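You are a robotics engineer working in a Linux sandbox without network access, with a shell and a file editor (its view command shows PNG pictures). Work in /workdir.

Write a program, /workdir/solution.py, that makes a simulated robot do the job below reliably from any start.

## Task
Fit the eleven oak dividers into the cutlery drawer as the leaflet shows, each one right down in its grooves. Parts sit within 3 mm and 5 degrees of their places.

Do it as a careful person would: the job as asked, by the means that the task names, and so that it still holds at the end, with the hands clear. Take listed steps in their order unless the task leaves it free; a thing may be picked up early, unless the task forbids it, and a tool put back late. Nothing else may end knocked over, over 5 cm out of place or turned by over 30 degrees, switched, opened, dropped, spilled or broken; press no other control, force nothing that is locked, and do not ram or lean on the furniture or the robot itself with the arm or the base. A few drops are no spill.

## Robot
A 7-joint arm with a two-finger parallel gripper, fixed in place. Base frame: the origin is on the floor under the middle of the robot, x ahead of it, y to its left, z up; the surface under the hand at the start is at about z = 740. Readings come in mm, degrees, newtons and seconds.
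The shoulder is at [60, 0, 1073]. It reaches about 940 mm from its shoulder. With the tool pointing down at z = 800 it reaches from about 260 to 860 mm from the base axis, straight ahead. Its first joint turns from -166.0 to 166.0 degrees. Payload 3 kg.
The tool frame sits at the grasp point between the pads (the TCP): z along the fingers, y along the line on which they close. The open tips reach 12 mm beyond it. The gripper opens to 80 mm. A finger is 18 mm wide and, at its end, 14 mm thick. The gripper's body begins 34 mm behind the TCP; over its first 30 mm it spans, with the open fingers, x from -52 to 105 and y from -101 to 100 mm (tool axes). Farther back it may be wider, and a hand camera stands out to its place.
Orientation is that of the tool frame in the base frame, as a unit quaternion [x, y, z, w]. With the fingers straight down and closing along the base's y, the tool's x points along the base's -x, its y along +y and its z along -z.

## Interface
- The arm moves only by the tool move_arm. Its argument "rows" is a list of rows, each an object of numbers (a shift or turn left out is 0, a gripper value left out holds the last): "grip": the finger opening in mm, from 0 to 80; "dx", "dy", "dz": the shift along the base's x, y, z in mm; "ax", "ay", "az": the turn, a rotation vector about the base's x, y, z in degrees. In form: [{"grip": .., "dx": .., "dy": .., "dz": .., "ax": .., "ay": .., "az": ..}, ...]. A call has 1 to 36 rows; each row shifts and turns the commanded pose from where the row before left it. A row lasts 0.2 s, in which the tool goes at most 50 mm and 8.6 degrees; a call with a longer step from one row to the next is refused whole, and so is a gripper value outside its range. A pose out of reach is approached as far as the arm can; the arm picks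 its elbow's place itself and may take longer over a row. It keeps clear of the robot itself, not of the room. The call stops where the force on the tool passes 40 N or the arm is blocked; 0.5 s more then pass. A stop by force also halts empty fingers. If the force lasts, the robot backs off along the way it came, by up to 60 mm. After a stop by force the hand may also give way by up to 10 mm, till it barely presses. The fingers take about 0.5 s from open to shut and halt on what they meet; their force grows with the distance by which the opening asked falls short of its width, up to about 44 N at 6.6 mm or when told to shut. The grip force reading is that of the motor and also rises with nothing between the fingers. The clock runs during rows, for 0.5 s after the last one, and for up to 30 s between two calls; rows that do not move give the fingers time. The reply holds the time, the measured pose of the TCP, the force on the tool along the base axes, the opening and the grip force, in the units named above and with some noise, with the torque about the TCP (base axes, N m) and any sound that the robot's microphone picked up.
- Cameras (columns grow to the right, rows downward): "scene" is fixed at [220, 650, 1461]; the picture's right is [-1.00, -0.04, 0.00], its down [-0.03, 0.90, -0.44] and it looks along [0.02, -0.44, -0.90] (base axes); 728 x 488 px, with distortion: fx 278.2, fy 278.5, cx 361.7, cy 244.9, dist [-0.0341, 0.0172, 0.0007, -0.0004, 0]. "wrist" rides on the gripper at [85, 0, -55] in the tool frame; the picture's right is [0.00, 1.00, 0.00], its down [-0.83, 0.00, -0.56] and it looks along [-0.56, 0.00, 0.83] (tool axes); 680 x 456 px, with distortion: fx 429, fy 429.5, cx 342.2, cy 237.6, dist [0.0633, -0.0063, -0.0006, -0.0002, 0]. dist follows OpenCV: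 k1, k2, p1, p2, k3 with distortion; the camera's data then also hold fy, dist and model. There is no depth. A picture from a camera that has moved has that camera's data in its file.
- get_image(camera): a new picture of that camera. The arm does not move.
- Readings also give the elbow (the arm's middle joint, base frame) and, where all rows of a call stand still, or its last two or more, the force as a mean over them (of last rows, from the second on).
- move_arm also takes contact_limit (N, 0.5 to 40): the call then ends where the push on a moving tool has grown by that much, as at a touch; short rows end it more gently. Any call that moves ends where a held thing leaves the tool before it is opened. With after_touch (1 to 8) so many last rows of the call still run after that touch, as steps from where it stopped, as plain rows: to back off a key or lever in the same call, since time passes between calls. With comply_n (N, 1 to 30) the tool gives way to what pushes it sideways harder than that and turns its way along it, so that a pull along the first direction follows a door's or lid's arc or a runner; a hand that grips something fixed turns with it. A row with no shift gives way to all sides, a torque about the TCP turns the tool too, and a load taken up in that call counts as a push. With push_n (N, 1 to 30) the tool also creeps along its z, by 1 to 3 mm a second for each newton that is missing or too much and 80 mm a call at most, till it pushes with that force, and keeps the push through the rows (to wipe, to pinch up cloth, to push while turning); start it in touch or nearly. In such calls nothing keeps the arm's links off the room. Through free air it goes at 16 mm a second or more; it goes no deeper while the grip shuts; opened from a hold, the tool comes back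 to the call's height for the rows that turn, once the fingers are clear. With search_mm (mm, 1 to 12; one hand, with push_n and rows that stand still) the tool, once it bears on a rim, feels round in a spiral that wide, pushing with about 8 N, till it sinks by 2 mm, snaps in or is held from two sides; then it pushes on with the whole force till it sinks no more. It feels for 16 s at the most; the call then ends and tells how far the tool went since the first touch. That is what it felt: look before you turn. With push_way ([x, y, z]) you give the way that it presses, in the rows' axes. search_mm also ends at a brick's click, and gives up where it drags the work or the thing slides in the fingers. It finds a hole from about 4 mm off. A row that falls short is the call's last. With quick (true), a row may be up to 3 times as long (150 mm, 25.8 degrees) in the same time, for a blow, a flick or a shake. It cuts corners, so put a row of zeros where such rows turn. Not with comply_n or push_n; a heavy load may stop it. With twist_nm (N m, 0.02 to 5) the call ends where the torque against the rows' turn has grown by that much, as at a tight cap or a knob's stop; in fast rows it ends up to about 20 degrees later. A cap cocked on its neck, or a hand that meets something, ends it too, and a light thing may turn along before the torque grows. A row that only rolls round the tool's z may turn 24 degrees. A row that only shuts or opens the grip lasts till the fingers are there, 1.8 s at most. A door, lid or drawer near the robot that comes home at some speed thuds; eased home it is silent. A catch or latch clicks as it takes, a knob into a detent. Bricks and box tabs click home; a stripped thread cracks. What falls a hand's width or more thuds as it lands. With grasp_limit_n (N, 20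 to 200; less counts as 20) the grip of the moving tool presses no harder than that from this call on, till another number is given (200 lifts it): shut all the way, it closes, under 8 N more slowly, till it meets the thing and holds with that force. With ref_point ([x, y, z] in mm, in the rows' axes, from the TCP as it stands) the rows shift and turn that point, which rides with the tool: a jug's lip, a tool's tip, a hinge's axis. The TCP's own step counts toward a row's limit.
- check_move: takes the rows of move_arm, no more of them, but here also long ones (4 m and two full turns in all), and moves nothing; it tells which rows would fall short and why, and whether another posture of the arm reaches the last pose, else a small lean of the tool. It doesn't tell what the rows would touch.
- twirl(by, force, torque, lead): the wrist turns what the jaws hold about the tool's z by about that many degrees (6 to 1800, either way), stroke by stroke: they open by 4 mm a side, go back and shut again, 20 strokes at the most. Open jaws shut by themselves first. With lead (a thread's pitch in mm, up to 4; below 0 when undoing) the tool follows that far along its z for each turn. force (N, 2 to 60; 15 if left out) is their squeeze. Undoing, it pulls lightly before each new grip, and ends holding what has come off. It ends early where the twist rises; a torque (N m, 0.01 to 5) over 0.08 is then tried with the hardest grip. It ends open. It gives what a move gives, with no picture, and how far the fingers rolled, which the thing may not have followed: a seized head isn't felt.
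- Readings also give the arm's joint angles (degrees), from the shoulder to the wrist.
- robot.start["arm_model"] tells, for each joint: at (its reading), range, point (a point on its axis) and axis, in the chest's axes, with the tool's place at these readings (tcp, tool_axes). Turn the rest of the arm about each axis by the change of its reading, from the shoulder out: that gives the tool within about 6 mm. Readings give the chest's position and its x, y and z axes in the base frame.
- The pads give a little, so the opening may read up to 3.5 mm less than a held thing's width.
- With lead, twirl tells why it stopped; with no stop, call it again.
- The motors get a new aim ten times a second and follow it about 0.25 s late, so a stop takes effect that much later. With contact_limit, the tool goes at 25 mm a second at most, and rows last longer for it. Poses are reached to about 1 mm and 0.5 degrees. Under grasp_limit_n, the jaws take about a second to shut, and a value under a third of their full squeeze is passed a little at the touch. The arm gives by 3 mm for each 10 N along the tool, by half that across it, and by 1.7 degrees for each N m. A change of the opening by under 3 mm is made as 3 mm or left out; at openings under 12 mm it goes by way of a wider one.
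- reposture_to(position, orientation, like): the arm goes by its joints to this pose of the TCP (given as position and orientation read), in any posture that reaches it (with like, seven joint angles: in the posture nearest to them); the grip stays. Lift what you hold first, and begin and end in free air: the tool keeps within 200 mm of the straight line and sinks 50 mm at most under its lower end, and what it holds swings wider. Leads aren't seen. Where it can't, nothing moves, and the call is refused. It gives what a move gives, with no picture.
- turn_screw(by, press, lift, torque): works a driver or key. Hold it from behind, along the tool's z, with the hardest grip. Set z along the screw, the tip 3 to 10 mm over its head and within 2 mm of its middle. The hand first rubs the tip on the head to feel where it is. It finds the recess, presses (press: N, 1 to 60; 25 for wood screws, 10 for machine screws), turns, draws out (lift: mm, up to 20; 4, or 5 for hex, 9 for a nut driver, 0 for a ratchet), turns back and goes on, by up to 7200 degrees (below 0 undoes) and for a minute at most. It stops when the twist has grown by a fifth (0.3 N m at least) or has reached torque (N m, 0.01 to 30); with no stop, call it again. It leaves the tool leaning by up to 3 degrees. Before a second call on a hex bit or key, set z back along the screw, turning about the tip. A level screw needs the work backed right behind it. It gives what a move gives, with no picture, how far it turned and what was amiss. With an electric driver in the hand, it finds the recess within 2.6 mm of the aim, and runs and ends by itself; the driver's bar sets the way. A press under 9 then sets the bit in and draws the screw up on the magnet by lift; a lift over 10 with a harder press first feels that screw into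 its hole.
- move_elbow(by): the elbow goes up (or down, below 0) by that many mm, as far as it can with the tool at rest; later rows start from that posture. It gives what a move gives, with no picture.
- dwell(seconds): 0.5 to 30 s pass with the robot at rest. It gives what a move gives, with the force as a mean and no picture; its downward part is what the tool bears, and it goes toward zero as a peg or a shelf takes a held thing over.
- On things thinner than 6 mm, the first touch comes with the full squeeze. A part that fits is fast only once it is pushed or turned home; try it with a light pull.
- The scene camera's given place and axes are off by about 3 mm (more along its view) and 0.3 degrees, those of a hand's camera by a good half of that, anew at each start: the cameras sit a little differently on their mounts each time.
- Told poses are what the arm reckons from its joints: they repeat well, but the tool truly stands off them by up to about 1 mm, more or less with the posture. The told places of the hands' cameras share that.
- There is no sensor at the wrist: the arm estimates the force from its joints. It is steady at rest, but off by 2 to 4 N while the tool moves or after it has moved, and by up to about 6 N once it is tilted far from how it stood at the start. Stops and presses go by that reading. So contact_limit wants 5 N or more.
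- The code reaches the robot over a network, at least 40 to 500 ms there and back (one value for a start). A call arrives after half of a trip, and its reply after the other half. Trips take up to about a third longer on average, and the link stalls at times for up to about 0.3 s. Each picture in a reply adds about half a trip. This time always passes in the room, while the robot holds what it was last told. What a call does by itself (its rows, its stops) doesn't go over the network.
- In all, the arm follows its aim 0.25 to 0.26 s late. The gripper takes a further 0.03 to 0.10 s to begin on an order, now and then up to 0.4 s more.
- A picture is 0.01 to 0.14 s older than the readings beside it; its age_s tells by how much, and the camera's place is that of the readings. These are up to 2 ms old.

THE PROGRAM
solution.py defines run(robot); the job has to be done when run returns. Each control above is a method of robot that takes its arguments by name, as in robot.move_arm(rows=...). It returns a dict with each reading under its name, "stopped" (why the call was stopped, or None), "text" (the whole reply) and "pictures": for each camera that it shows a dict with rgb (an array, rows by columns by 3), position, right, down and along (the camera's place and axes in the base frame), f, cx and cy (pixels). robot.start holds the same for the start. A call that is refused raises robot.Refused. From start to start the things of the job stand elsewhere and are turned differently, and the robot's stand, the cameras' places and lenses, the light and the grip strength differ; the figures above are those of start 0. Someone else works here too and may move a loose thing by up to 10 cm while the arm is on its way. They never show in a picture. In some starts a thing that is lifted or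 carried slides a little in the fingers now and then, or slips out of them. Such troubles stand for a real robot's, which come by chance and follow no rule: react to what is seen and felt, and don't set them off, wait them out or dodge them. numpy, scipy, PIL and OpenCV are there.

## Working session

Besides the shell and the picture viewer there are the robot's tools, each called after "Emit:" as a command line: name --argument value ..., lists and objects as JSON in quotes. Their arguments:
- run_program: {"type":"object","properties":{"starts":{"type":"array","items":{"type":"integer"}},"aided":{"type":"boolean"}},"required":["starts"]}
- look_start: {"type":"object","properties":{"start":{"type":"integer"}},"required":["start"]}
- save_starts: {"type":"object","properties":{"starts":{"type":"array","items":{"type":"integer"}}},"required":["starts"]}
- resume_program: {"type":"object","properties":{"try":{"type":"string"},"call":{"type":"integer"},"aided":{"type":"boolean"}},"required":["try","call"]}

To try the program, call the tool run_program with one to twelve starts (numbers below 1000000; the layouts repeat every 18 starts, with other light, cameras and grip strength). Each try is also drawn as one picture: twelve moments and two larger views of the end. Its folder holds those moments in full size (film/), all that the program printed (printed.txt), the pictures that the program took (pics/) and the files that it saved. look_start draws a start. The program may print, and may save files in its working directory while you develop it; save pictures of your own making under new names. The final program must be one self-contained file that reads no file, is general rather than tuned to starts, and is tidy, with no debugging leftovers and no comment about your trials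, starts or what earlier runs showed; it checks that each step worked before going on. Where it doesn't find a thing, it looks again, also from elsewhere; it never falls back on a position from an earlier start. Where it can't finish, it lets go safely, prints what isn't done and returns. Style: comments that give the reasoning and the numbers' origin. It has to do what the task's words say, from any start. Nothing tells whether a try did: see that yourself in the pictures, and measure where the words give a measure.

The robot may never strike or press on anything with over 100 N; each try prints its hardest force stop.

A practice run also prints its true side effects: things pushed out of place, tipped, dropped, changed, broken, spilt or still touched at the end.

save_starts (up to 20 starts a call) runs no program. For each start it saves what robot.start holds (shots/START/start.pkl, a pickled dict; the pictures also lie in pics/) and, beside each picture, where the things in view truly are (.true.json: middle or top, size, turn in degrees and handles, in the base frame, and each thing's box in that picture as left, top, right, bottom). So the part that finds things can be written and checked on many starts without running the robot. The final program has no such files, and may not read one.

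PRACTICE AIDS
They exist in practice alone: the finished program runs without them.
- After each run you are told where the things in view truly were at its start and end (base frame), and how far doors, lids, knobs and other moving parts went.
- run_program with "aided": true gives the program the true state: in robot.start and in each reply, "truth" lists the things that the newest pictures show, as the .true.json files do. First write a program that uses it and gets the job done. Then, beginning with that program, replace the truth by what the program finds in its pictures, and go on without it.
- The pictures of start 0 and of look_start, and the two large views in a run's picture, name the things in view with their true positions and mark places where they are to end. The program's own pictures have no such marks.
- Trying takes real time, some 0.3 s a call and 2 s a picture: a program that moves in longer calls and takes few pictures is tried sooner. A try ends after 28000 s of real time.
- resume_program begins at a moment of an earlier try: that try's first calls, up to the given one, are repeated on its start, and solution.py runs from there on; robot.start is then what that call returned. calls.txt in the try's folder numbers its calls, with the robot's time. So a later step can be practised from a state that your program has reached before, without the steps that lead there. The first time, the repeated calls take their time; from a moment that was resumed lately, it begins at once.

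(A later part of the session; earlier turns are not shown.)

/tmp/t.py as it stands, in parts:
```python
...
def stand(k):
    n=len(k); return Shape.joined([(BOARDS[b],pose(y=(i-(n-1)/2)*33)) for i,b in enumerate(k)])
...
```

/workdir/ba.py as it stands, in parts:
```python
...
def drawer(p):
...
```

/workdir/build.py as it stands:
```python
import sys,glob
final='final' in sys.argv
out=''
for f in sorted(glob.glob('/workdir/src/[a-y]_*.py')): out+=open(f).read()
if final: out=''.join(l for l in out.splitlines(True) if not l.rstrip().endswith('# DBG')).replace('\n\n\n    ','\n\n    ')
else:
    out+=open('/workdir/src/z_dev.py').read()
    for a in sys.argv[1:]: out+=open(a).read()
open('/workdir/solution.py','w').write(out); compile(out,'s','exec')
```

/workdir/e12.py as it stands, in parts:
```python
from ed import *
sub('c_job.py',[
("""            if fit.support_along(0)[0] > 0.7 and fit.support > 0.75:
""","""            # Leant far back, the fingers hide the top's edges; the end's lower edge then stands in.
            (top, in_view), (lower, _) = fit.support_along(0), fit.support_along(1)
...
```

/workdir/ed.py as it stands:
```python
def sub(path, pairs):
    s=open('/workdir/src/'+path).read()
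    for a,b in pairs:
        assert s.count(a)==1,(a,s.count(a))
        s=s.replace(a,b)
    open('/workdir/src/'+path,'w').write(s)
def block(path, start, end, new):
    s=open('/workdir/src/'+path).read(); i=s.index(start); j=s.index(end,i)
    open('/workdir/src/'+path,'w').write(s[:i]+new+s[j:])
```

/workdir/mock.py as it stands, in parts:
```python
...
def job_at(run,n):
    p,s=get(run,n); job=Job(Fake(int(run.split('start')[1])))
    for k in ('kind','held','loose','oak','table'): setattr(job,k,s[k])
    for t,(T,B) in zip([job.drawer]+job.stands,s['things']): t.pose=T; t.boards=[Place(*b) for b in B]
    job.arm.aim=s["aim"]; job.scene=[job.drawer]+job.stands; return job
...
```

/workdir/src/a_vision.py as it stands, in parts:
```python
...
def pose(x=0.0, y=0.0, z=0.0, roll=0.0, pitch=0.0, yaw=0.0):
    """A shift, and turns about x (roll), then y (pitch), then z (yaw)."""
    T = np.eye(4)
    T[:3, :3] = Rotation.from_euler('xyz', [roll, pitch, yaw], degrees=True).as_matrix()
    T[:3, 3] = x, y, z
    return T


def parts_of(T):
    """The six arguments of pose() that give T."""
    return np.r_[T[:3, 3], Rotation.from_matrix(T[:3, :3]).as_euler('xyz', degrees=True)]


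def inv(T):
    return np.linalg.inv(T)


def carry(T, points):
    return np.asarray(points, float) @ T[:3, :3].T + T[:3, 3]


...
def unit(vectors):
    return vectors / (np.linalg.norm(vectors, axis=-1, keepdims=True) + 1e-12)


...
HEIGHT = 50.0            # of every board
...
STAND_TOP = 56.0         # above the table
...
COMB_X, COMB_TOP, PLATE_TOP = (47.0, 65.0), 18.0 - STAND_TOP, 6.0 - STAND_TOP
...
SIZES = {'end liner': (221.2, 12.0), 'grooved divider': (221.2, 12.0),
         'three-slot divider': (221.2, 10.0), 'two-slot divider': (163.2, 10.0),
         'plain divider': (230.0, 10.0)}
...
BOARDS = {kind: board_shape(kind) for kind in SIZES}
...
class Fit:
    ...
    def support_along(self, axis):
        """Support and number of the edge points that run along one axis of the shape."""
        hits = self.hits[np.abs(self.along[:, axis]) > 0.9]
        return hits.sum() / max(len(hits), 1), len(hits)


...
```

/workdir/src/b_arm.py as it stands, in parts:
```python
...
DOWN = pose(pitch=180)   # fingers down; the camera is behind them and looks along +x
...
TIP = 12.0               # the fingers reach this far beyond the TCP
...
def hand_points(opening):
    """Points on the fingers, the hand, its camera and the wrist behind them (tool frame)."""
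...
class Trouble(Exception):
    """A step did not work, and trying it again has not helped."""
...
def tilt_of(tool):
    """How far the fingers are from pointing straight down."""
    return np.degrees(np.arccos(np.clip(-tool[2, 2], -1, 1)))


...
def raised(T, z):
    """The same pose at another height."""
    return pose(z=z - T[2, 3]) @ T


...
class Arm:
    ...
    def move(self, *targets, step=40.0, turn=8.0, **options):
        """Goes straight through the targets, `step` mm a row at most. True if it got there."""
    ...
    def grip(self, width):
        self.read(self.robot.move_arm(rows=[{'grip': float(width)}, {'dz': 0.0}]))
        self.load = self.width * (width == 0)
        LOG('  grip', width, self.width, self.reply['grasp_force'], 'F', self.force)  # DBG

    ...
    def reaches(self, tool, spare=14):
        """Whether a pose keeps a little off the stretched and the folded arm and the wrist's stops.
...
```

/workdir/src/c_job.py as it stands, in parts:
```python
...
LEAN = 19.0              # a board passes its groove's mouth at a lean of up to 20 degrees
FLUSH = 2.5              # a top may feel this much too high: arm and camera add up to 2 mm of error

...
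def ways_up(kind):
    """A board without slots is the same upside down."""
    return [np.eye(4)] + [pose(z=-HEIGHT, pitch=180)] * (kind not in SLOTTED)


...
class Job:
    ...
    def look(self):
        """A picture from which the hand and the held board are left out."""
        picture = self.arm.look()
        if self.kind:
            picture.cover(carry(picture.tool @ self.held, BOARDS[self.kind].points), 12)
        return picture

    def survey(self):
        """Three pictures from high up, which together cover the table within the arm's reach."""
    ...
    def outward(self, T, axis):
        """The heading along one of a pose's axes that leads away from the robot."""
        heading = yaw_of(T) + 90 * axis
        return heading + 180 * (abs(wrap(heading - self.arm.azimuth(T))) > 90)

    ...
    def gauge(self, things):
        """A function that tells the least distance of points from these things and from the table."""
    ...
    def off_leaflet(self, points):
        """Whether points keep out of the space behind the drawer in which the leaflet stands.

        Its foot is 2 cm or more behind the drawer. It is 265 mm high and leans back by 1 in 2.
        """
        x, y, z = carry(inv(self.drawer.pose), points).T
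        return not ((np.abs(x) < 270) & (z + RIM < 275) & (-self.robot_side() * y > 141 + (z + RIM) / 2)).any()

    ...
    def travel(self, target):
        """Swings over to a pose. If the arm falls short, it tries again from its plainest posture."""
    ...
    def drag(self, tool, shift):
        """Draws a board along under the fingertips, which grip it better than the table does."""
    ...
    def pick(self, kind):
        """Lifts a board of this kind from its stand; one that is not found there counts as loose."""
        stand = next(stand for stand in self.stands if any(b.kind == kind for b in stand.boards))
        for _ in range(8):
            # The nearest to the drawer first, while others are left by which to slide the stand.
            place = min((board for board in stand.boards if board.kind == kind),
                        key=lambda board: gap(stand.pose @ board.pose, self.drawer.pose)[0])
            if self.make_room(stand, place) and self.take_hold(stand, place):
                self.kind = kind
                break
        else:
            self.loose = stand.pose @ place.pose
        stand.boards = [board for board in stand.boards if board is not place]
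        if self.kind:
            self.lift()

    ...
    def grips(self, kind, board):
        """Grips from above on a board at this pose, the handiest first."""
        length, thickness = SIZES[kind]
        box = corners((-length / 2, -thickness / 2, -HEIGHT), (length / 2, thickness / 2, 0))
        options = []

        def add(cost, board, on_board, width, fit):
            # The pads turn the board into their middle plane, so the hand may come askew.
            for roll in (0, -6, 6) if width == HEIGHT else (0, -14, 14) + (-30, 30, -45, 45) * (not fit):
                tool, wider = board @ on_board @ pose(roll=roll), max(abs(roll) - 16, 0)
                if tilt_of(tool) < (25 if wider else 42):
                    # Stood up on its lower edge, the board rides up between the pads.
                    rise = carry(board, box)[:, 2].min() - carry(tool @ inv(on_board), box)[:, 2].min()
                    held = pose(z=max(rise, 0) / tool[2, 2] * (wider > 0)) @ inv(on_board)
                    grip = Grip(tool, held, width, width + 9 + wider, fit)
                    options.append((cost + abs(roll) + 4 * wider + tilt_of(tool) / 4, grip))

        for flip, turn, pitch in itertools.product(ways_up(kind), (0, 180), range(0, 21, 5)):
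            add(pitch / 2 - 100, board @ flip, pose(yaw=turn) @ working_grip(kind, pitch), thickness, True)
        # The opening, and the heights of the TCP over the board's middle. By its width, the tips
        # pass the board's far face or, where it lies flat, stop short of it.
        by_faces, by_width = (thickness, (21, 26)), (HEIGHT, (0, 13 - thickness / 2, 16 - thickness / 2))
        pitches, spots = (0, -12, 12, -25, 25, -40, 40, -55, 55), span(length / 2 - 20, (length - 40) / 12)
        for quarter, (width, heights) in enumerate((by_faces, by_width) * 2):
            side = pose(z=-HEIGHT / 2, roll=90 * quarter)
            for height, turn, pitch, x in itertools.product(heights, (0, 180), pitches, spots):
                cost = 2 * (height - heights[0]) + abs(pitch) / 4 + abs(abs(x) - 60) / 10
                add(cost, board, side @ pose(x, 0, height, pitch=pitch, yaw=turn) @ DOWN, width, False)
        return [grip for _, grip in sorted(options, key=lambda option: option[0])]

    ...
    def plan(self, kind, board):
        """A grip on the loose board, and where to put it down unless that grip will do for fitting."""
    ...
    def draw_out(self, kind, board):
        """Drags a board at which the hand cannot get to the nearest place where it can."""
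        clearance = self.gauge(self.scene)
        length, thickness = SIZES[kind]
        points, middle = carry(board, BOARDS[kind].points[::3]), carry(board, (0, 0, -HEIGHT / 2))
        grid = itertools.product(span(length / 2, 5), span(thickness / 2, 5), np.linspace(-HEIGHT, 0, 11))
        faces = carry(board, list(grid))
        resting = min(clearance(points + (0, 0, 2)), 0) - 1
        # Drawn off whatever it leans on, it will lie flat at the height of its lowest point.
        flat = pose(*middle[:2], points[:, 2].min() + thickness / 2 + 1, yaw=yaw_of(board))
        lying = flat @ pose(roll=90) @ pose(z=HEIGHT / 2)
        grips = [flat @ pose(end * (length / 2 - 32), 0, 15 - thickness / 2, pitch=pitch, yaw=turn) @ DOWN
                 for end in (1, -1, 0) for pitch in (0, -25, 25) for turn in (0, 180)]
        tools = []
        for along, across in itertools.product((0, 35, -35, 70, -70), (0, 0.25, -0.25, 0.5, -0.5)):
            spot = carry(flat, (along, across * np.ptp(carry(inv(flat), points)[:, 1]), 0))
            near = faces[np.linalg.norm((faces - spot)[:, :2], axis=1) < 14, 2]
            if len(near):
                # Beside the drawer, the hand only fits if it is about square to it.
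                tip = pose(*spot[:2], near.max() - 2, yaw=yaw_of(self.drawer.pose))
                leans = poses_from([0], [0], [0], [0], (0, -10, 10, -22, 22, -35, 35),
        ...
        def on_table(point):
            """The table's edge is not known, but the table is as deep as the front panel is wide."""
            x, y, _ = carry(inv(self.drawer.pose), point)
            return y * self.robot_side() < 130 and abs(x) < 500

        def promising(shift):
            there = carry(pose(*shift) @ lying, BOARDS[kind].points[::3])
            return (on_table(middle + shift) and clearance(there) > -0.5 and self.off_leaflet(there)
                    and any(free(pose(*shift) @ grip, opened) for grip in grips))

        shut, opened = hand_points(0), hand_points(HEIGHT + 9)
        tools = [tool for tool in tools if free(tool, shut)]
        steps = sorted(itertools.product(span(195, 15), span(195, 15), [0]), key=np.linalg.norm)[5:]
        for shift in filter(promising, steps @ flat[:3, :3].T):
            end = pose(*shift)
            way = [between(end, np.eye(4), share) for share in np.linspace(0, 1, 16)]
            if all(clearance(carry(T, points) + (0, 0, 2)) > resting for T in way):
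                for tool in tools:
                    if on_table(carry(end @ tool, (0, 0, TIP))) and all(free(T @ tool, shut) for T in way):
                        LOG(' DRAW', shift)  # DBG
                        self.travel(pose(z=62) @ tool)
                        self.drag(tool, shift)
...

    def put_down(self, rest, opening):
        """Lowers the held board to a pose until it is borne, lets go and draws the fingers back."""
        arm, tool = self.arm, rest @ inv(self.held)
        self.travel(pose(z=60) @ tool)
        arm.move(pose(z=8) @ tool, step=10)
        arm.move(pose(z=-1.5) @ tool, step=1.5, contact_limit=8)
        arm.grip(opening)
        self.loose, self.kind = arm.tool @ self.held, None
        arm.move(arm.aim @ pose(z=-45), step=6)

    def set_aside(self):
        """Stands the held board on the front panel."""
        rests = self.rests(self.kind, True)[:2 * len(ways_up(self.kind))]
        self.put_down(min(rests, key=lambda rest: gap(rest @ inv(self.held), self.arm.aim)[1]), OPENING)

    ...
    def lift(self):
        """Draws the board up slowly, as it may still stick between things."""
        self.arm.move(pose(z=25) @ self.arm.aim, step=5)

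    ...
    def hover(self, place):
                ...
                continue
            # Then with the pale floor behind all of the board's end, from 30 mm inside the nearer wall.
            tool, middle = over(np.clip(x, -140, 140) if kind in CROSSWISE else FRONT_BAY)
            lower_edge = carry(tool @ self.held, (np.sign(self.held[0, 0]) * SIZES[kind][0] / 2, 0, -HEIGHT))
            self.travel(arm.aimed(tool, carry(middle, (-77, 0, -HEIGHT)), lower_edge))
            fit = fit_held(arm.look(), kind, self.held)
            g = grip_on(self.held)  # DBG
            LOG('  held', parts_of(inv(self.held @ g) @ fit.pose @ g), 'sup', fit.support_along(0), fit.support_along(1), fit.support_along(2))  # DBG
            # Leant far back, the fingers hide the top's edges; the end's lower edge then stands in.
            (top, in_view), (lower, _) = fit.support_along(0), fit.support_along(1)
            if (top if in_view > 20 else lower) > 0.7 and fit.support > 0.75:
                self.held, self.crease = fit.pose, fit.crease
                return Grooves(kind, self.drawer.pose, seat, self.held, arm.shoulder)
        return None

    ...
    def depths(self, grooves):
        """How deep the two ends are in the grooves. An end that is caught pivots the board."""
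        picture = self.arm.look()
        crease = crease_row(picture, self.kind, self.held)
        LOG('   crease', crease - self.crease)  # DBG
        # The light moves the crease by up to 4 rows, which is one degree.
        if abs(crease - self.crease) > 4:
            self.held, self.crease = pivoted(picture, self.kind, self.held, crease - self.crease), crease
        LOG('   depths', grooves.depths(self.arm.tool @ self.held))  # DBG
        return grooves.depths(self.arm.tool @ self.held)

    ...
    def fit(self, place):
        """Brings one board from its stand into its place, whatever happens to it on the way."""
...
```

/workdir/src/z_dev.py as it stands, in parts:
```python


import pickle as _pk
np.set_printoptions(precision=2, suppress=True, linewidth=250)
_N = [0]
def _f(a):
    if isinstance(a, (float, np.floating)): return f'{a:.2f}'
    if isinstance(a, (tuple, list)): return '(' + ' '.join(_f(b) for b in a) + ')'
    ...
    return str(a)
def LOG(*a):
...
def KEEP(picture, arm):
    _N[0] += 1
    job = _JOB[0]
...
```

```bash
cd /workdir && echo "### 173"; awk '/^== plain/{c++} c==1' data/041_start173/log.txt | grep -v "   at \|kept\|follow" | grep -v "  mv.* $" | cut -c1-250 | head -40; python - <<'EOF'
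import cv2,numpy as np
a=cv2.imread('runs/041_start155/film.png')[600:]; b=cv2.imread('runs/041_start173/film.png')[600:]
cv2.imwrite('v/p.jpg',np.vstack([a,b]))
EOF
```

```text
### 173
== plain divider
  grip 20.00 20.00 0.00 F [-0.20 -0.30 1.40]
  PIC 72 dtool [-0.27 -0.41 0.28 0.01 0.01 -0.08]
 board plain divider [-0.21 -0.01 0.18 -0.01] 1.00
  grip 0 9.60 40.20 F [1.10 -0.70 1.40]
 prior [-48.54 -0.21 -4.50 -0.01 -0.11 0.15]
  mv 31 e [331.25 -144.59 -0.00 0.18 0.08 -132.63] F [1.70 -0.40 2.00] M (-0.05 0.07 -0.22) w 0.00 j (78 38 -56 106 38 57 -4) t 735.10 stopped in row 4: the held thing left the tool; the commanded pose is now the measured one
 SLIPPED [367.44 127.58 127.22 0.10 -0.12 47.37]
  grip 20.00 20.00 0.10 F [1.50 -1.00 0.80]
  PIC 73 dtool [-0.18 -0.12 0.13 -0.03 0.04 -0.09]
 confirm drawer [294.70 438.31 807.22 0.00 0.00 -38.34] 0.95 (0.95 977) (0.95 1134) 0.97
  PIC 74 dtool [-0.08 0.07 -0.06 0.10 -0.06 -0.07]
 confirm stand of lengthwise boards [671.48 262.06 795.30 0.00 0.00 8.96] 0.82 (0.86 422) (0.73 153) 0.90
  PIC 75 dtool [0.35 0.12 -0.14 0.06 0.03 -0.12]
  PIC 76 dtool [0.09 -0.02 -0.07 0.06 -0.06 -0.07]
  PIC 77 dtool [0.03 -0.07 0.10 0.05 0.01 -0.10]
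  PIC 78 dtool [-0.22 -0.10 0.05 -0.00 -0.08 -0.06]
 seek 4 (([354.61 119.59 -45.18 -90.65 -0.11 46.78] 856 0.83 -5.02) ([391.04 85.35 -44.61 89.35 -0.11 46.78] 856 0.83 -5.02) ([391.04 85.35 -44.61 -89.35 0.10 -133.22] 856 0.83 -5.02))
 PUSH 53.24 180 0 0 -2 0
 UNWIND (26.50 -28.30 0.70 138.10 0.10 70.20 -0.20) [0.33 -0.04 0.10 -0.22 -0.05 0.01] 775.50 None
  grip 0 0.00 30.30 F [0.80 0.10 0.60]
  PIC 79 dtool [-0.25 0.09 -0.08 -0.05 0.00 -0.02]
 confirm drawer [294.58 438.39 807.06 0.00 0.00 -38.33] 0.94 (0.94 977) (0.94 1139) 0.97
  PIC 80 dtool [-0.12 -0.08 0.47 0.07 -0.05 -0.08]
 confirm stand of lengthwise boards [671.26 261.92 795.55 0.00 0.00 8.96] 0.85 (0.87 422) (0.78 153) 0.90
  PIC 81 dtool [-0.01 0.19 -0.14 0.05 0.02 -0.07]
  PIC 82 dtool [0.28 -0.08 -0.06 -0.01 0.00 -0.05]
  PIC 83 dtool [-0.39 0.20 0.06 -0.03 0.02 -0.03]
  PIC 84 dtool [-0.00 -0.10 0.07 0.09 0.01 -0.08]
 seek 4 (([353.78 46.07 -45.76 -89.54 8.74 -133.39] 829 0.80 -4.08) ([317.48 80.46 -46.16 90.46 8.74 -133.39] 829 0.80 -4.08) ([353.78 46.07 -45.76 -89.54 8.74 -133.39] 829 0.80 -4.08))
```

View /workdir/v/p.jpg

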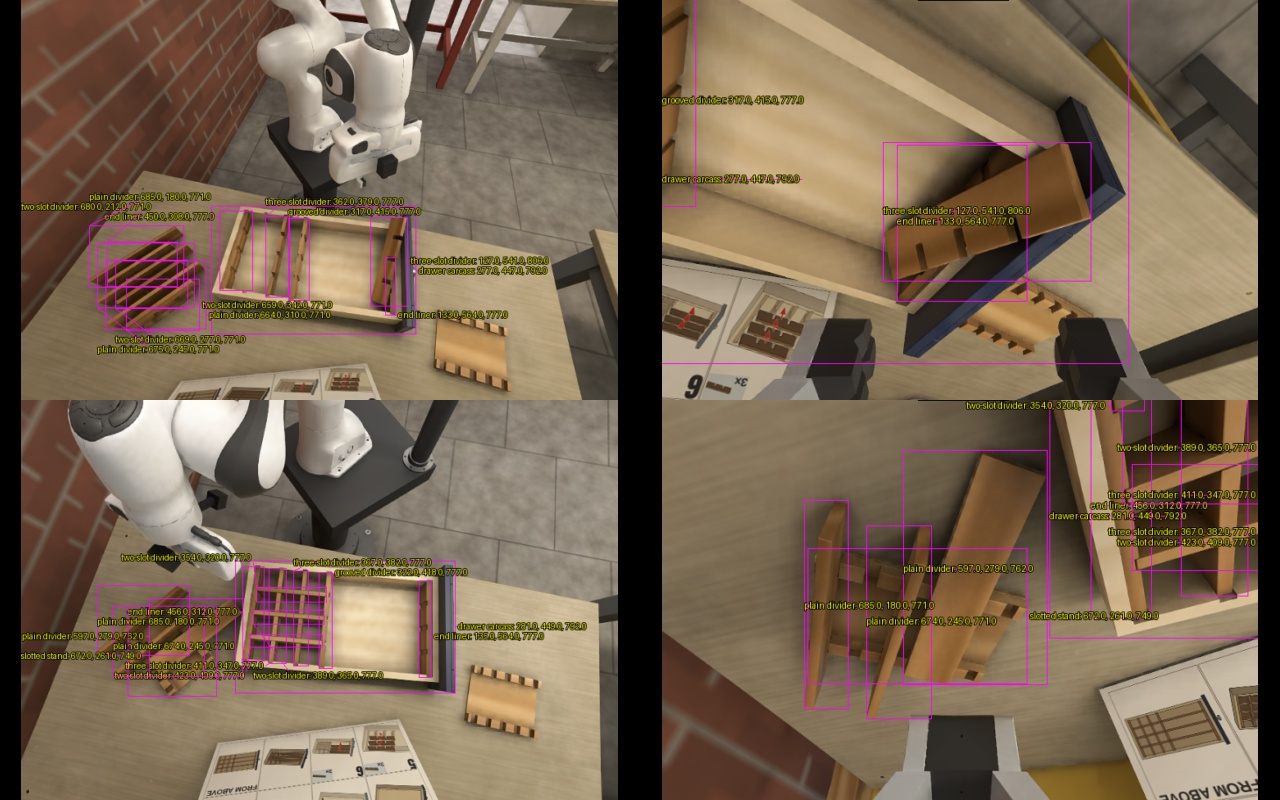

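```bash
cd /workdir && for s in 137 155 173; do echo "### $s"; awk '/^== three/{c++} /^== two/{c++} /confirm/{if(c==2)c++} c==2' data/041_start$s/log.txt | grep "   at \|kept\|held\|crease\|depths\|stopped\|grip" | cut -c1-150 | head -34; done
```

```text
### 137
  grip 20.00 20.10 0.10 F [0.00 0.10 -1.50]
  grip 0 9.60 38.10 F [-0.20 -0.20 -0.60]
   kept 79 103 moved 84 99 [0.53 0.79 0.06 -0.51 0.75 -0.02]
  held [0.46 0.74 0.00 -0.57 0.00 -0.06] sup (0.00 8) (1.00 5) (0.82 90)
   at above along -2.33 across [-0.73 -3.51] depth [-4.32 -10.30] F [-0.99 -0.63 -3.40] M [-0.12 -0.07 -0.05]
   at 0 along -1.15 across [-0.30 -2.92] depth [4.35 -1.42] F [0.01 -0.64 -2.60] M [-0.03 -0.08 0.01]
   at 1 along 0.03 across [-0.86 -3.68] depth [3.47 -4.08] F [-6.34 -0.07 0.80] M [-0.09 -0.13 -0.01]
   at 2 along 0.39 across [-1.01 0.49] depth [3.27 5.65] F [-3.56 -0.05 -2.90] M [-0.26 -0.22 -0.02]
   at 3 along 0.50 across [-0.02 0.80] depth [3.37 6.16] F [-1.81 -5.66 -2.00] M [-0.38 -0.42 0.03]
   at 4 along 0.94 across [0.88 1.20] depth [5.52 7.66] F [-0.29 -1.04 -2.90] M [-0.37 -0.17 -0.14]
   at 5 along 0.83 across [0.27 0.71] depth [13.84 14.62] F [-0.15 0.62 -1.60] M [-0.31 -0.16 -0.15]
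   crease -6.66
   depths [14.72 12.39]
   at down along 0.35 across [0.47 0.57] depth [21.31 20.98] F [-2.42 2.10 -0.80] M [-0.30 0.01 -0.05]
   at down along 0.28 across [-0.12 -0.02] depth [29.81 29.48] F [-0.21 1.04 -1.40] M [-0.19 -0.23 -0.15]
   crease -0.22
   depths [29.74 29.57]
  grip 20.00 19.50 0.00 F [-0.30 0.30 -0.30]
  grip 0 0.00 29.30 F [-0.30 0.00 0.30]
  mv 12 e [-0.87 -0.75 7.53 0.11 -0.05 0.19] F [0.30 -0.90 0.70] M (0.01 -0.12 0.11) w 0.00 j (3 30 40 129 -49 35 28) t 365.90 stopped in row 9: the f
### 155
  grip 20.00 20.10 0.10 F [0.90 -0.30 1.40]
  grip 0 9.90 26.30 F [-0.30 1.30 0.50]
   kept 80 97 moved 89 93 [-0.24 0.43 0.46 -0.26 2.81 -0.03]
  held [-0.92 0.44 -0.00 -0.39 0.00 -0.03] sup (1.00 2) (0.00 5) (0.87 90)
   kept 82 97 moved 79 87 [0.16 0.40 -0.16 0.08 5.91 -0.03]
  held [-0.18 0.42 0.00 -0.48 0.00 -0.02] sup (0.00 2) (1.00 5) (0.86 90)
   at above along -1.45 across [-1.33 -2.63] depth [-4.61 -9.76] F [-0.19 -0.74 1.40] M [0.10 -0.01 0.13]
   at 0 along -1.15 across [-1.29 -2.25] depth [3.31 -2.31] F [0.60 -0.70 1.30] M [-0.04 0.13 0.12]
   at 1 along -0.02 across [-2.05 -3.41] depth [2.24 -3.48] F [-4.34 -0.59 2.50] M [-0.04 -0.13 -0.07]
   at 2 along 1.35 across [-0.66 0.28] depth [2.85 5.76] F [-4.16 -0.35 4.00] M [0.05 -0.04 0.01]
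   at 3 along 1.34 across [0.57 1.34] depth [3.52 6.40] F [-2.18 -5.00 3.10] M [-0.05 -0.10 0.02]
   at 4 along 0.73 across [1.26 1.12] depth [4.94 6.87] F [-0.38 -5.62 -1.70] M [-0.26 0.00 0.10]
   at 5 along 0.49 across [0.72 1.01] depth [13.62 13.80] F [-2.65 -1.50 2.50] M [-0.13 -0.20 0.24]
   crease -40.67
   depths [17.61 0.62]
   kept 90 115 moved 94 101 [0.15 -0.02 0.09 -0.17 3.05 -0.00]
  held [0.15 -0.02 0.09 -0.17 3.05 -0.00] sup (0.00 6) (1.00 5) (0.99 90)
   at above along -1.26 across [-1.64 -3.45] depth [-4.05 -9.56] F [-0.17 1.76 1.10] M [-0.08 -0.03 -0.01]
   at 0 along -1.76 across [-1.38 -3.19] depth [2.85 -2.66] F [0.61 0.79 1.30] M [0.02 -0.07 0.07]
   at 1 along 2.22 across [-1.27 -2.98] depth [2.56 -2.56] F [-0.48 0.36 0.70] M [0.10 -0.09 0.13]
   at 2 along 2.99 across [-1.37 -1.88] depth [1.28 2.49] F [8.20 2.17 8.80] M [-0.15 -0.07 -0.08]
   at 3 along 3.12 across [0.47 -0.47] depth [1.46 3.69] F [6.91 -1.00 9.60] M [-0.35 -0.07 -0.21]
   at 4 along 0.12 across [1.82 2.15] depth [4.32 6.67] F [-1.28 -2.17 3.70] M [-0.23 0.06 0.12]
   at 5 along -1.02 across [1.14 2.10] depth [11.57 11.73] F [-2.74 0.20 4.50] M [-0.13 0.13 0.21]
   crease -283.40
   depths [28.42 -47.10]
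   kept 53 142 moved 25 81 [-13.59 0.25 6.81 -0.01 -11.79 -0.01]
  held [2.99 -1.16 0.01 -2.45 -0.00 -0.27] sup (0.15 47) (0.00 5) (0.51 90)
   kept 51 142 moved 22 81 [-13.77 0.30 6.86 -0.01 -10.69 -0.02]
  held [2.90 -1.06 0.01 -2.44 -0.00 -0.20] sup (0.13 47) (0.00 5) (0.50 90)
   kept 52 141 moved 18 79 [-14.05 0.11 8.50 0.05 -10.72 -0.20]
  held [3.31 -0.94 0.00 -2.46 -0.00 -0.08] sup (0.15 46) (0.00 5) (0.50 90)
   kept 51 143 moved 23 79 [-13.94 0.02 8.17 0.06 -11.07 -0.20]
  held [2.75 -0.95 0.01 -2.44 -0.00 -0.14] sup (0.12 48) (0.00 5) (0.50 90)
### 173
  grip 20.00 20.00 0.00 F [1.20 -0.70 0.70]
  grip 0 9.60 40.10 F [0.40 -0.80 2.70]
   kept 85 97 moved 84 97 [1.03 0.64 0.12 -0.41 -0.05 0.01]
  held [1.10 0.62 0.00 -0.40 0.00 -0.00] sup (0.00 2) (1.00 5) (0.89 90)
   at above along -0.97 across [-1.17 -2.98] depth [-4.46 -10.05] F [1.50 -2.15 -0.30] M [0.29 0.07 0.15]
   at 0 along -1.69 across [-1.63 -3.71] depth [2.82 -3.44] F [-0.07 -1.58 0.50] M [0.31 0.07 0.25]
   at 1 along 1.57 across [-1.82 -3.74] depth [2.64 -1.66] F [-1.05 -1.21 4.90] M [0.22 0.44 0.13]
   at 2 along 2.19 across [-1.27 -0.19] depth [2.95 6.05] F [0.76 -1.97 0.90] M [0.26 -0.05 0.04]
   at 3 along 1.89 across [1.32 3.80] depth [3.54 7.99] F [-0.46 -2.42 3.80] M [-0.17 0.24 0.01]
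   at 4 along 0.32 across [1.49 1.86] depth [5.67 7.49] F [-0.19 -0.74 -0.60] M [-0.06 0.11 -0.08]
   at 5 along -0.44 across [0.30 0.67] depth [12.41 13.26] F [-4.54 0.32 7.90] M [0.07 0.39 -0.07]
   crease -267.93
   depths [29.02 -45.88]
   kept 51 137 moved 21 97 [-11.29 -2.23 -6.10 -0.00 -18.49 -0.09]
  held [4.04 -1.20 0.00 -3.01 -0.00 -0.18] sup (0.14 42) (0.00 5) (0.50 90)
   kept 50 136 moved 18 89 [-13.44 -1.56 3.08 0.03 -18.62 -0.25]
  held [4.77 -1.27 0.00 -3.00 -0.00 -0.19] sup (0.12 41) (0.00 5) (0.50 90)
   kept 51 141 moved 17 92 [-13.05 -1.64 1.13 -0.06 -18.16 0.15]
  held [2.28 -1.08 0.00 -3.01 -0.00 -0.22] sup (0.13 46) (0.00 5) (0.50 90)
   kept 51 140 moved 18 97 [-11.01 -2.28 -7.38 -0.03 -18.29 0.04]
  held [3.25 -1.17 0.00 -3.03 -0.00 -0.23] sup (0.11 45) (0.00 5) (0.51 90)
  grip 20.00 19.60 0.10 F [1.30 0.00 1.30]
```

```bash
cd /workdir && cat > e13.py <<'EOF'
from ed import *
sub('c_job.py',[
("""            # Leant far back, the fingers hide the top's edges; the end's lower edge then stands in.
            (top, in_view), (lower, _) = fit.support_along(0), fit.support_along(1)
            if (top if in_view > 20 else lower) > 0.7 and fit.support > 0.75:
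""","""            if fit.support_along(0)[0] > 0.7 and fit.support > 0.75:
"""),
("""        if self.kind:
            self.lift()
""","""        if self.kind:
            self.lift()
            if tilt_of(inv(self.held)) > PITCHES[-1] + 2:
                self.set_aside()
"""),
("itertools.product(ways_up(kind), (0, 180), range(0, 21, 5)):","itertools.product(ways_up(kind), (0, 180), PITCHES):"),
("FLUSH = 2.5 ","PITCHES = (0, 5, 10)     # leant back further, the hand hides the top of the board from the camera\nFLUSH = 2.5 "),
("""        \"\"\"Lifts a board of this kind from its stand; one that is not found there counts as loose.\"\"\"
""","""        \"\"\"Lifts a board of this kind from its stand; one that is not found there counts as loose.

        One that could only be reached with the hand leant far back is set aside to be gripped anew.
        \"\"\"
"""),
("""        # The light moves the crease by up to 4 rows, which is one degree.
        if abs(crease - self.crease) > 4:
""","""        # The light moves the crease by up to 4 rows, which is one degree. No end can be held up
        # by as much as 100 rows, so that would be another edge.
        if 4 < abs(crease - self.crease) < 100:
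"""),
])
EOF
python e13.py && python build.py; cat data/0[23]*/log.txt | awk '/   crease/{a=$2<0?-$2:$2; if(a>4) printf "%d ", $2}'; echo; cat dropper.py cov2.py
```

```text
30 10 61 4 4 4 46 6 33 -5 71 67 67 4 66 5 -22 -6 18 -7 -5 -5 4 


class _Dropper:
    """Practice only: opens the fingers at a random row of each board's first carry."""
    def __init__(self, robot):
        self._r = robot; self.done = set(); self.left = None
        self.rng = np.random.default_rng(int(robot.start['pictures']['wrist']['rgb'][::40, ::40].sum()) + _SEED)
    def __getattr__(self, n): return getattr(self._r, n)
    def move_arm(self, rows, **o):
        job = _JOB[0]; n = len(job.drawer.boards)
        if job.kind and n not in self.done and 'contact_limit' not in o and 'grip' not in rows[0]:
            if self.left is None:
                self.left = int(self.rng.integers(4, 52)) if self.rng.random() < _P else 999
            if self.left < len(rows) - 1:
                k = self.left; rows = [dict(r) for r in rows[:k + 2]]; rows[k]['grip'] = 17.0
                self.done.add(n); self.left = None
                self._r.move_arm(rows=rows); LOG(' DROP', n, job.kind)
                self._r.move_arm(rows=[{'dz': 0.0}])
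                return self._r.move_arm(rows=[{'grip': 0.0}, {'dz': 0.0}])
            self.left = max(self.left - len(rows), 0)
        elif job.kind and 'contact_limit' in o:
            self.done.add(n); self.left = None
        return self._r.move_arm(rows=rows, **o)
    def get_image(self, camera):
        r = self._r.get_image(camera=camera)
        if 'truth' in r: _pk.dump(r['truth'], open(f't{_N[0] + 1:03d}.pkl', 'wb'))
        return r
_SEED, _P = 0, 1.0
_run = run
def run(robot): _run(_Dropper(robot))
from mock import *
import collections,sys
rng=np.random.default_rng(int(sys.argv[1])); res=collections.Counter(); t0=time.time()
while time.time()-t0<float(sys.argv[2]):
    s=int(rng.integers(18)); k=int(rng.integers(11)); job=job_of(s,k); kind=PLACES[k].kind; L,th=SIZES[kind]
    st=min(job.stands,key=lambda t:gap(t.pose,job.src)[0]); y0=(inv(st.pose)@job.src)[1,3]; side=rng.choice([-1,1])
    nb=[i for i,b in enumerate(st.boards) if abs(b.pose[1,3]-y0-33*side)<2]
    if nb:
        lean=rng.choice([0,9]); b=st.boards[nb[0]]; st.boards[nb[0]]=Place(b.kind,b.pose@pose(y=side*lean))
    cl=job.gauge([st]); foot=rng.uniform(-14,8)
    pts=poses_from(span(L/2,L/20),[-th/2,th/2],span(25,2.5)-25,[0],[0],[0])[1][:,:3]
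    for a in range(5,91,1):
        B=st.pose@pose(0,y0+side*(foot+th/2),COMB_TOP+.2,roll=-side*a)@pose(0,-side*th/2,50)
        if cl(carry(B,pts))<0: break
    if abs((inv(st.pose)@B@pose(z=-25))[1,3])>abs(st.body.boxes[-1,1,1])-3: continue
    # the stand is slid clear of the drawer before the first board is taken
    for _ in range(40):
        if job.gauge([job.drawer])(carry(job.grasp(kind,st.pose@pose(y=y0)),hand_points(20)))>4: break
        d=pose(*st.pose[:3,1]*-np.sign((inv(st.pose)@job.drawer.pose)[1,3])); st.pose=d@st.pose; B=d@B
    job.travel=lambda *a:None; job.arm.grip=lambda w:None; job.arm.move=lambda *a,**o:True
    g,r=job.plan(kind,B); out='grip'
    if not g:
        try:
            job.push_out(kind,B,st); M=inv(st.pose)@job.loose; e=np.sign(M[0,3])
            for p in range(0,20):
                T=st.pose@pose(e*65,0,COMB_TOP,pitch=e*p)@pose(-e*65,0,-COMB_TOP)@M
                if carry(T,pts)[:,2].min()<741: break
            g,r=job.plan(kind,T); out='push' if g else 'push-nogrip'
            if not g:
                job.drag=lambda *a:None
                try: job.draw_out(kind,T); out='push-drag'
                except Trouble: pass
        except Trouble: out='FAIL'
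    res['aslant' if a<80 else 'flat',out]+=1
    if out in('FAIL','push-nogrip'): print(out,s,k,side,a,'r',np.hypot(*job.src[:2,3]).round(),'to drawer',side*np.sign((inv(st.pose)@job.drawer.pose)[1,3]),out!='FAIL' and (np.hypot(*T[:2,3]).round(),p),flush=True)
print(sorted(res.items()))
```

```bash
cd /workdir && cp -r src v/src_b && cat > e14.py <<'EOF'
from ed import *
block('c_job.py',"        for shift in filter(promising, steps @ flat[:3, :3].T):","    def put_down(self",'''        shifts = list(filter(promising, steps @ flat[:3, :3].T))
        for trailing, shift in itertools.product((False, True), shifts):
            way = [pose(*shift * share) for share in np.linspace(1, 0, 16)]
            # Where there is no straight way out, it is drawn by one end and the rest swings after.
            if trailing or all(clearance(carry(T, points) + (0, 0, 2)) > resting for T in way):
                for tool in tools:
                    tip = carry(tool, (0, 0, TIP))
                    if ((not trailing or (tip - middle) @ unit(shift) > 50) and on_table(tip + shift)
                            and all(free(T @ tool, shut) for T in way)):
                        LOG(' DRAW', shift, trailing)  # DBG
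                        self.travel(pose(z=62) @ tool)
                        self.drag(tool, shift)
                        self.loose = way[0] @ lying
                        return
        raise Trouble(f'the {kind} lies where the hand cannot get at it')

    def push_out(self, kind, board, stand):
        """Pushes a board that lies between others along its length until one end juts out.

        Dragged under the fingertips, it would take the stand along.
        """
        arm, clearance, shut = self.arm, self.gauge(self.scene), hand_points(0)
        half, middle = SIZES[kind][0] / 2, carry(board, (0, 0, -HEIGHT / 2))

        def free(tool):
            hand = carry(tool, shut)
            return arm.reaches(tool, 4) and clearance(hand) > 2 and self.off_leaflet(hand)

        def ways(ahead, shift):
            """The fingertips start 6 mm behind the board and have to cover some of its end face."""
            face = carry(inv(ahead) @ board, [(0, 0, -z) for z in range(5, 50, 5)])
            for pitch, yaw in itertools.product((0, -12, 12, -24, 24, -33, -42), (0, 180, 90, 270)):
                lean = pose(pitch=-pitch) @ pose(yaw=yaw) @ DOWN
                tips = carry(lean, shut[shut[:, 2] == TIP])
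                x, _, z = tips[tips[:, 0].argmax()]
                for across, height in itertools.product((0, 5, -5, 10, -10), (-6, -2, 4, 9)):
                    if ((face[:, 2] > height + 1) & (np.abs(face[:, 1] - across) < tips[:, 1].max())).any():
                        yield [ahead @ pose(gone - half - x, across, height - z) @ lean
                               for gone in np.linspace(-6, shift, 8)]

        # The stand's boards end 115 mm from its middle. Beside them, the palm needs 7 cm beyond
        # that; where it can pass over them, the fingers need only 3 cm.
        pushes, comb = [], STAND_TOP + COMB_TOP
        for jut, turn in itertools.product((70, 50, 30), (180, 0)):
            ahead = pose(*middle, yaw=self.outward(board, 0) + turn)
            centre = carry(inv(ahead), stand.pose[:3, 3])[0]
            shift, beyond = centre + 115 + jut - half, 115 + jut - half - COMB_X[1]
            way = next((way for way in ways(ahead, shift) if all(map(free, way))), None)
            if way and shift > 10:
                # Once its middle is beyond the comb, it tips over that until its end is on the table.
                edge = raised(ahead @ pose(centre + COMB_X[1]), self.table + comb)
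                tipped = pose(pitch=np.degrees(comb / (half + beyond)) * (beyond > 0))
                pushes.append((way, edge @ tipped @ inv(edge) @ pose(*shift * ahead[:3, 0]) @ board))
        if not pushes:
            raise Trouble(f'the {kind} lies in its stand where the hand cannot get at it')
        way, self.loose = next((push for push in pushes if self.plan(kind, push[1])[0]), pushes[0])
        LOG(' PUSH', len(pushes), parts_of(inv(stand.pose) @ self.loose))  # DBG
        self.travel(pose(z=62) @ way[0])
        arm.grip(0)
        if arm.move(way[0], step=5, contact_limit=10):
            arm.move(way[-1], step=4, contact_limit=10)
        back = 6 * unit((way[0] - way[-1])[:3, 3])
        arm.move(pose(*back) @ arm.aim, pose(z=62) @ arm.aim, step=8)

''')
EOF
python e14.py && python build.py && cat > t11.py <<'EOF'
from mock import *
solution.LOG=lambda *a:print(*[np.round(b,1) if isinstance(b,np.ndarray) else b for b in a])
for n,rel in ((78,[354.61,119.59,-45.18,-90.65,-0.11,46.78]),(84,[353.78,46.07,-45.76,-89.54,8.74,-133.39])):
    job=job_at('041_start173',n); B=job.drawer.pose@pose(*rel); kind='plain divider'
    job.travel=lambda *a:None; job.arm.grip=lambda w:None; job.arm.move=lambda *a,**o:True; job.drag=lambda t,s:print('drag',parts_of(inv(job.drawer.pose)@t).round(),(s@job.drawer.pose[:3,:3]).round())
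    t0=time.time(); print(parts_of(inv(job.stands[1].pose)@B@pose(z=-25)).round(),job.plan(kind,B)[0] is not None,time.time()-t0)
    if n==78: job.push_out(kind,B,job.stands[1]); print(job.plan(kind,job.loose)[0] is not None)
    else: job.draw_out(kind,B)
    print(time.time()-t0)
job=job_at('041_start155',len(glob.glob('data/041_start155/p0*.pkl'))); B=job.drawer.pose@pose(-206.48,-14.83,18.47,-32.34,16.79,79.78); kind='three-slot divider'
job.travel=lambda *a:None; job.drag=lambda t,s:print('drag',parts_of(inv(job.drawer.pose)@t).round(),(s@job.drawer.pose[:3,:3]).round())
job.draw_out(kind,B)
EOF
python t11.py 2>&1 | tail -12
```

```text
[-17.  28. -33. -91.  -0.  -1.] False 2.0985240936279297
 PUSH 6 [ 71.2  52.5 -34.1 -90.6   8.5  -0.5]
True
7.1574625968933105
[-70.  29. -34. -90.   9. 179.] False 2.0965077877044678
 DRAW [63.4 85.   0. ] True
drag [375. 123. -15. 180.   0.  -0.] [ -3. 106.   0.]
6.004021167755127
 DRAW [-113.9   40.6    0. ] True
drag [-224.  -92.   60. -180.   10.  -90.] [-114.  -40.    0.]
```

```bash
cd /workdir && cat > e15.py <<'EOF'
from ed import *
block('c_job.py',"        for trailing, shift in itertools.product((False, True), shifts):","                        self.travel(pose(z=62) @ tool)",'''        # Where there is no straight way out, it is drawn by the part that is 5 cm or more ahead
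        # of its middle, and the rest swings after.
        for lead, shift in itertools.product((-np.inf, 50), shifts):
            way = [pose(*shift * share) for share in np.linspace(1, 0, 16)]
            front = points[(points - middle) @ unit(shift) > lead]
            if len(front) and all(clearance(carry(T, front) + (0, 0, 2)) > resting for T in way):
                for tool in tools:
                    tip = carry(tool, (0, 0, TIP))
                    if ((tip - middle) @ unit(shift) > lead and on_table(tip + shift)
                            and all(free(T @ tool, shut) for T in way)):
                        LOG(' DRAW', shift, lead)  # DBG
''')
EOF
python e15.py && python build.py && python t11.py 2>&1 | tail -6; (OMP_NUM_THREADS=1 python cov2.py 1 420 > v/c1.txt 2>&1 & OMP_NUM_THREADS=1 python cov2.py 2 420 > v/c2.txt 2>&1; wait); tail -n 20 v/c1.txt v/c2.txt
```

```text
  File "/workdir/t11.py", line 12, in <module>
    job.draw_out(kind,B)
    ~~~~~~~~~~~~^^^^^^^^
  File "/workdir/solution.py", line 1494, in draw_out
    raise Trouble(f'the {kind} lies where the hand cannot get at it')
solution.Trouble: the three-slot divider lies where the hand cannot get at it
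==> v/c1.txt <==
push-nogrip 16 2 1 90 r 791.0 to drawer -1.0 (np.float64(883.0), 0)
push-nogrip 9 8 -1 90 r 799.0 to drawer -1.0 (np.float64(880.0), 0)
push-nogrip 11 2 -1 55 r 792.0 to drawer 1.0 (np.float64(834.0), 0)
push-nogrip 16 8 -1 90 r 857.0 to drawer -1.0 (np.float64(922.0), 0)
push-nogrip 16 9 -1 90 r 849.0 to drawer -1.0 (np.float64(917.0), 0)
push-nogrip 15 7 -1 41 r 844.0 to drawer -1.0 (np.float64(926.0), 0)
push-nogrip 10 2 -1 62 r 813.0 to drawer 1.0 (np.float64(866.0), 0)
push-nogrip 3 9 -1 90 r 843.0 to drawer -1.0 (np.float64(934.0), 0)
push-nogrip 9 7 -1 59 r 870.0 to drawer -1.0 (np.float64(969.0), 0)
push-nogrip 9 7 -1 40 r 870.0 to drawer -1.0 (np.float64(971.0), 0)
push-nogrip 16 2 1 90 r 791.0 to drawer -1.0 (np.float64(879.0), 0)
push-nogrip 10 2 -1 50 r 813.0 to drawer 1.0 (np.float64(867.0), 0)
push-nogrip 9 6 -1 46 r 822.0 to drawer -1.0 (np.float64(924.0), 0)
[(('aslant', 'grip'), 32), (('aslant', 'push'), 57), (('aslant', 'push-nogrip'), 7), (('flat', 'grip'), 58), (('flat', 'push'), 20), (('flat', 'push-drag'), 2), (('flat', 'push-nogrip'), 6)]

==> v/c2.txt <==
push-nogrip 16 2 1 90 r 791.0 to drawer -1.0 (np.float64(878.0), 0)
push-nogrip 16 8 -1 90 r 857.0 to drawer -1.0 (np.float64(921.0), 0)
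push-nogrip 10 1 1 45 r 830.0 to drawer -1.0 (np.float64(911.0), 0)
push-nogrip 6 8 -1 90 r 743.0 to drawer -1.0 (np.float64(830.0), 0)
push-nogrip 16 9 -1 90 r 849.0 to drawer -1.0 (np.float64(917.0), 0)
push-nogrip 16 5 -1 57 r 863.0 to drawer -1.0 (np.float64(963.0), 0)
push-nogrip 9 6 1 39 r 822.0 to drawer 1.0 (np.float64(880.0), 0)
push-nogrip 9 7 -1 38 r 870.0 to drawer -1.0 (np.float64(971.0), 0)
FAIL 11 3 -1 90 r 771.0 to drawer 1.0 False
[(('aslant', 'grip'), 40), (('aslant', 'push'), 65), (('aslant', 'push-drag'), 1), (('aslant', 'push-nogrip'), 4), (('flat', 'FAIL'), 1), (('flat', 'grip'), 55), (('flat', 'push'), 21), (('flat', 'push-drag'), 2), (('flat', 'push-nogrip'), 4)]
```

```bash
cd /workdir && for f in data/*/log.txt; do if ! grep -q DROP $f; then awk -v f=$(basename $(dirname $f)) '/^==/{k=$2; m=0} /  mv/{m++; last=$0} /^ prior/{m=0} /^ plan/{m=0; k=k"*"} /SLIPPED/{match(last,/mv [0-9]+/); a=substr(last,RSTART,RLENGTH); match(last,/row [0-9]+/); printf "%s %s move#%d %s %s %s %s %s", f,k,m,a,substr(last,RSTART,RLENGTH),$2,$3,$4; s=1} /^ seek/{if(s){printf " -> %s %s %s %s %s\n",$3,$4,$5,$6,$7; s=0}} END{if(s)print ""}' $f; fi; done | cut -c1-150
```

```text
014_start15 plain move#1 mv 5 row 6 [-479.67 -209.59 13.04 -> (([-38.48 -228.59 1.22 40.28 1.18
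020_start10  move#2 mv 24 row 3 [-481.15 141.33 120.52 -> (([-423.23 153.48 -43.14 87.03 0.09
028_start110 grooved move#3 mv 4 row 4 [33.45 10.43 125.57 -> (([33.16 -0.05 21.55 -0.30 15.48
028_start112 end move#2 mv 26 row 4 [-446.62 3.53 124.74 -> (([-479.72 -39.91 -10.81 -31.65 0.04
028_start112 grooved move#12 mv 3 row 4 [32.98 0.09 29.66 -> (([34.02 -0.37 -54.82 179.21 0.08
028_start112 two-slot move#2 mv 24 row 4 [345.92 21.37 126.74 -> (([344.60 14.98 -10.81 -0.53 0.14
028_start115 two-slot move#1 mv 5 row 6 [302.43 -82.29 13.00 -> (([302.83 -86.62 -12.50 -0.51 -0.04
034_start120 end* move#5 mv 5 row 6 [-233.45 -33.24 112.43 -> (([-233.79 -29.02 86.95 -0.06 0.09
036_start132 plain move#1 mv 5 row 6 [324.62 67.27 12.41 -> (([324.83 64.91 -12.07 0.95 0.01
036_start134 two-slot move#2 mv 22 row 5 [279.56 75.73 128.82 -> (([281.68 76.14 -12.43 -0.58 0.01
036_start134 plain move#2 mv 22 row 3 [314.49 79.24 121.66 -> (([267.94 65.48 -44.38 89.44 0.16
036_start138 plain move#1 mv 5 row 6 [356.02 -75.47 12.52 -> (([356.92 -79.07 -11.92 -0.35 -0.14
041_start173 plain move#2 mv 31 row 4 [367.44 127.58 127.22 -> (([354.61 119.59 -45.18 -90.65 -0.11
```

```bash
cd /workdir && cat > e16.py <<'EOF'
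from ed import *
sub('c_job.py',[
("""        def promising(shift):
            there = carry(pose(*shift) @ lying, BOARDS[kind].points[::3])
            return (on_table(middle + shift) and clearance(there) > -0.5 and self.off_leaflet(there)
                    and any(free(pose(*shift) @ grip, opened) for grip in grips))
""","""        def promising(shift):
            return (on_table(middle + shift) and self.off_leaflet(lying_points + shift)
                    and any(free(pose(*shift) @ grip, opened) for grip in grips))
"""),
("""        lying = flat @ pose(roll=90) @ pose(z=HEIGHT / 2)
""","""        lying = flat @ pose(roll=90) @ pose(z=HEIGHT / 2)
        lying_points = carry(lying, BOARDS[kind].points[::3])
"""),
("""        shifts = list(filter(promising, steps @ flat[:3, :3].T))
        # Where there is no straight way out, it is drawn by the part that is 5 cm or more ahead
        # of its middle, and the rest swings after.
        for lead, shift in itertools.product((-np.inf, 50), shifts):
""","""        # Where there is no straight way out, it is drawn by the part that is 5 cm or more ahead of
        # its middle, and the rest swings after. Places where it cannot lie quite flat come last.
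        options = itertools.product((-np.inf, 50), filter(promising, steps @ flat[:3, :3].T))
        for lead, shift in sorted(options, key=lambda option: clearance(lying_points + option[1]) < -0.5):
"""),
])
EOF
python e16.py && python build.py && python t11.py 2>&1 | tail -6; N=$(ls data/041_start155/p0*.pkl | wc -l); echo $N; grep -n "PIC\|seek" data/041_start155/log.txt | tail -32 | cut -c1-40 | paste -sd' '; python mkresume.py '
job.kind=None
if s["tool"][0,3]>450: job.arm.load=0
for step in range(14):
    try:
        if job.insert(place) if job.kind else job.retrieve(place): print("DONE",step); break
    except Slipped:
        job.loose,job.kind=arm.tool@job.held,None; arm.grip(20)
job.withdraw()
' 041_start173:73 041_start155:$N 041_start173:79
```

```text
[-70.  29. -34. -90.   9. 179.] False 2.113393545150757
 DRAW [63.4 85.   0. ] 50
drag [375. 123. -15. 180.   0.  -0.] [ -3. 106.   0.]
14.436426877975464
 DRAW [ 60.2 -47.1   0. ] -inf
drag [-194.  -23.   39.  180.    0.  -90.] [76.  1.  0.]
67
317:  PIC 40 dtool [-0.16 0.06 -0.21 -0. 320:  PIC 41 dtool [-0.03 -0.05 -0.07 -0 324:  PIC 42 dtool [0.05 -0.14 0.03 -0.0 327:  PIC 43 dtool [0.56 -0.22 -0.08 -0. 331:  PIC 44 dtool [-0.30 0.05 0.17 -0.0 334:  PIC 45 dtool [0.30 0.16 -0.19 -0.0 338:  PIC 46 dtool [0.15 0.11 0.14 -0.07 341:  PIC 47 dtool [-0.04 -0.04 -0.29 -0 352:  PIC 48 dtool [-0.13 0.15 0.06 -0.0 355:  PIC 49 dtool [-0.09 -0.05 -0.11 -0 357:  PIC 50 dtool [0.23 0.11 0.41 -0.01 359:  PIC 51 dtool [-0.20 -0.01 0.02 -0. 361:  PIC 52 dtool [-0.01 -0.30 0.09 -0. 366: seek 4 (([-208.35 -32.65 21.47 -32. 376:  PIC 53 dtool [-0.20 0.05 -0.15 -0. 379:  PIC 54 dtool [-0.03 0.07 0.14 -0.1 381:  PIC 55 dtool [-0.15 -0.10 0.10 -0. 383:  PIC 56 dtool [0.04 0.09 0.08 0.01  385:  PIC 57 dtool [0.00 -0.07 0.05 -0.0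 389: seek 4 (([-207.44 -21.37 19.81 -32. 399:  PIC 58 dtool [-0.16 0.23 0.07 -0.0 402:  PIC 59 dtool [0.21 0.29 -0.08 -0.0 406:  PIC 60 dtool [0.06 -0.14 0.21 0.02 408:  PIC 61 dtool [-0.13 -0.28 -0.08 0. 410:  PIC 62 dtool [0.12 -0.14 0.06 -0.0 414: seek 4 (([-205.75 -20.81 20.96 25.8 426:  PIC 63 dtool [0.31 0.09 -0.12 -0.0 429:  PIC 64 dtool [0.05 0.28 -0.06 0.04 431:  PIC 65 dtool [-0.15 0.20 -0.17 0.0 433:  PIC 66 dtool [-0.20 -0.11 0.00 0.0 435:  PIC 67 dtool [-0.08 -0.07 -0.07 -0 439: seek 4 (([-206.48 -14.83 18.47 -32.
041_start173 call 362
041_start155 call 278
041_start173 call 382
```

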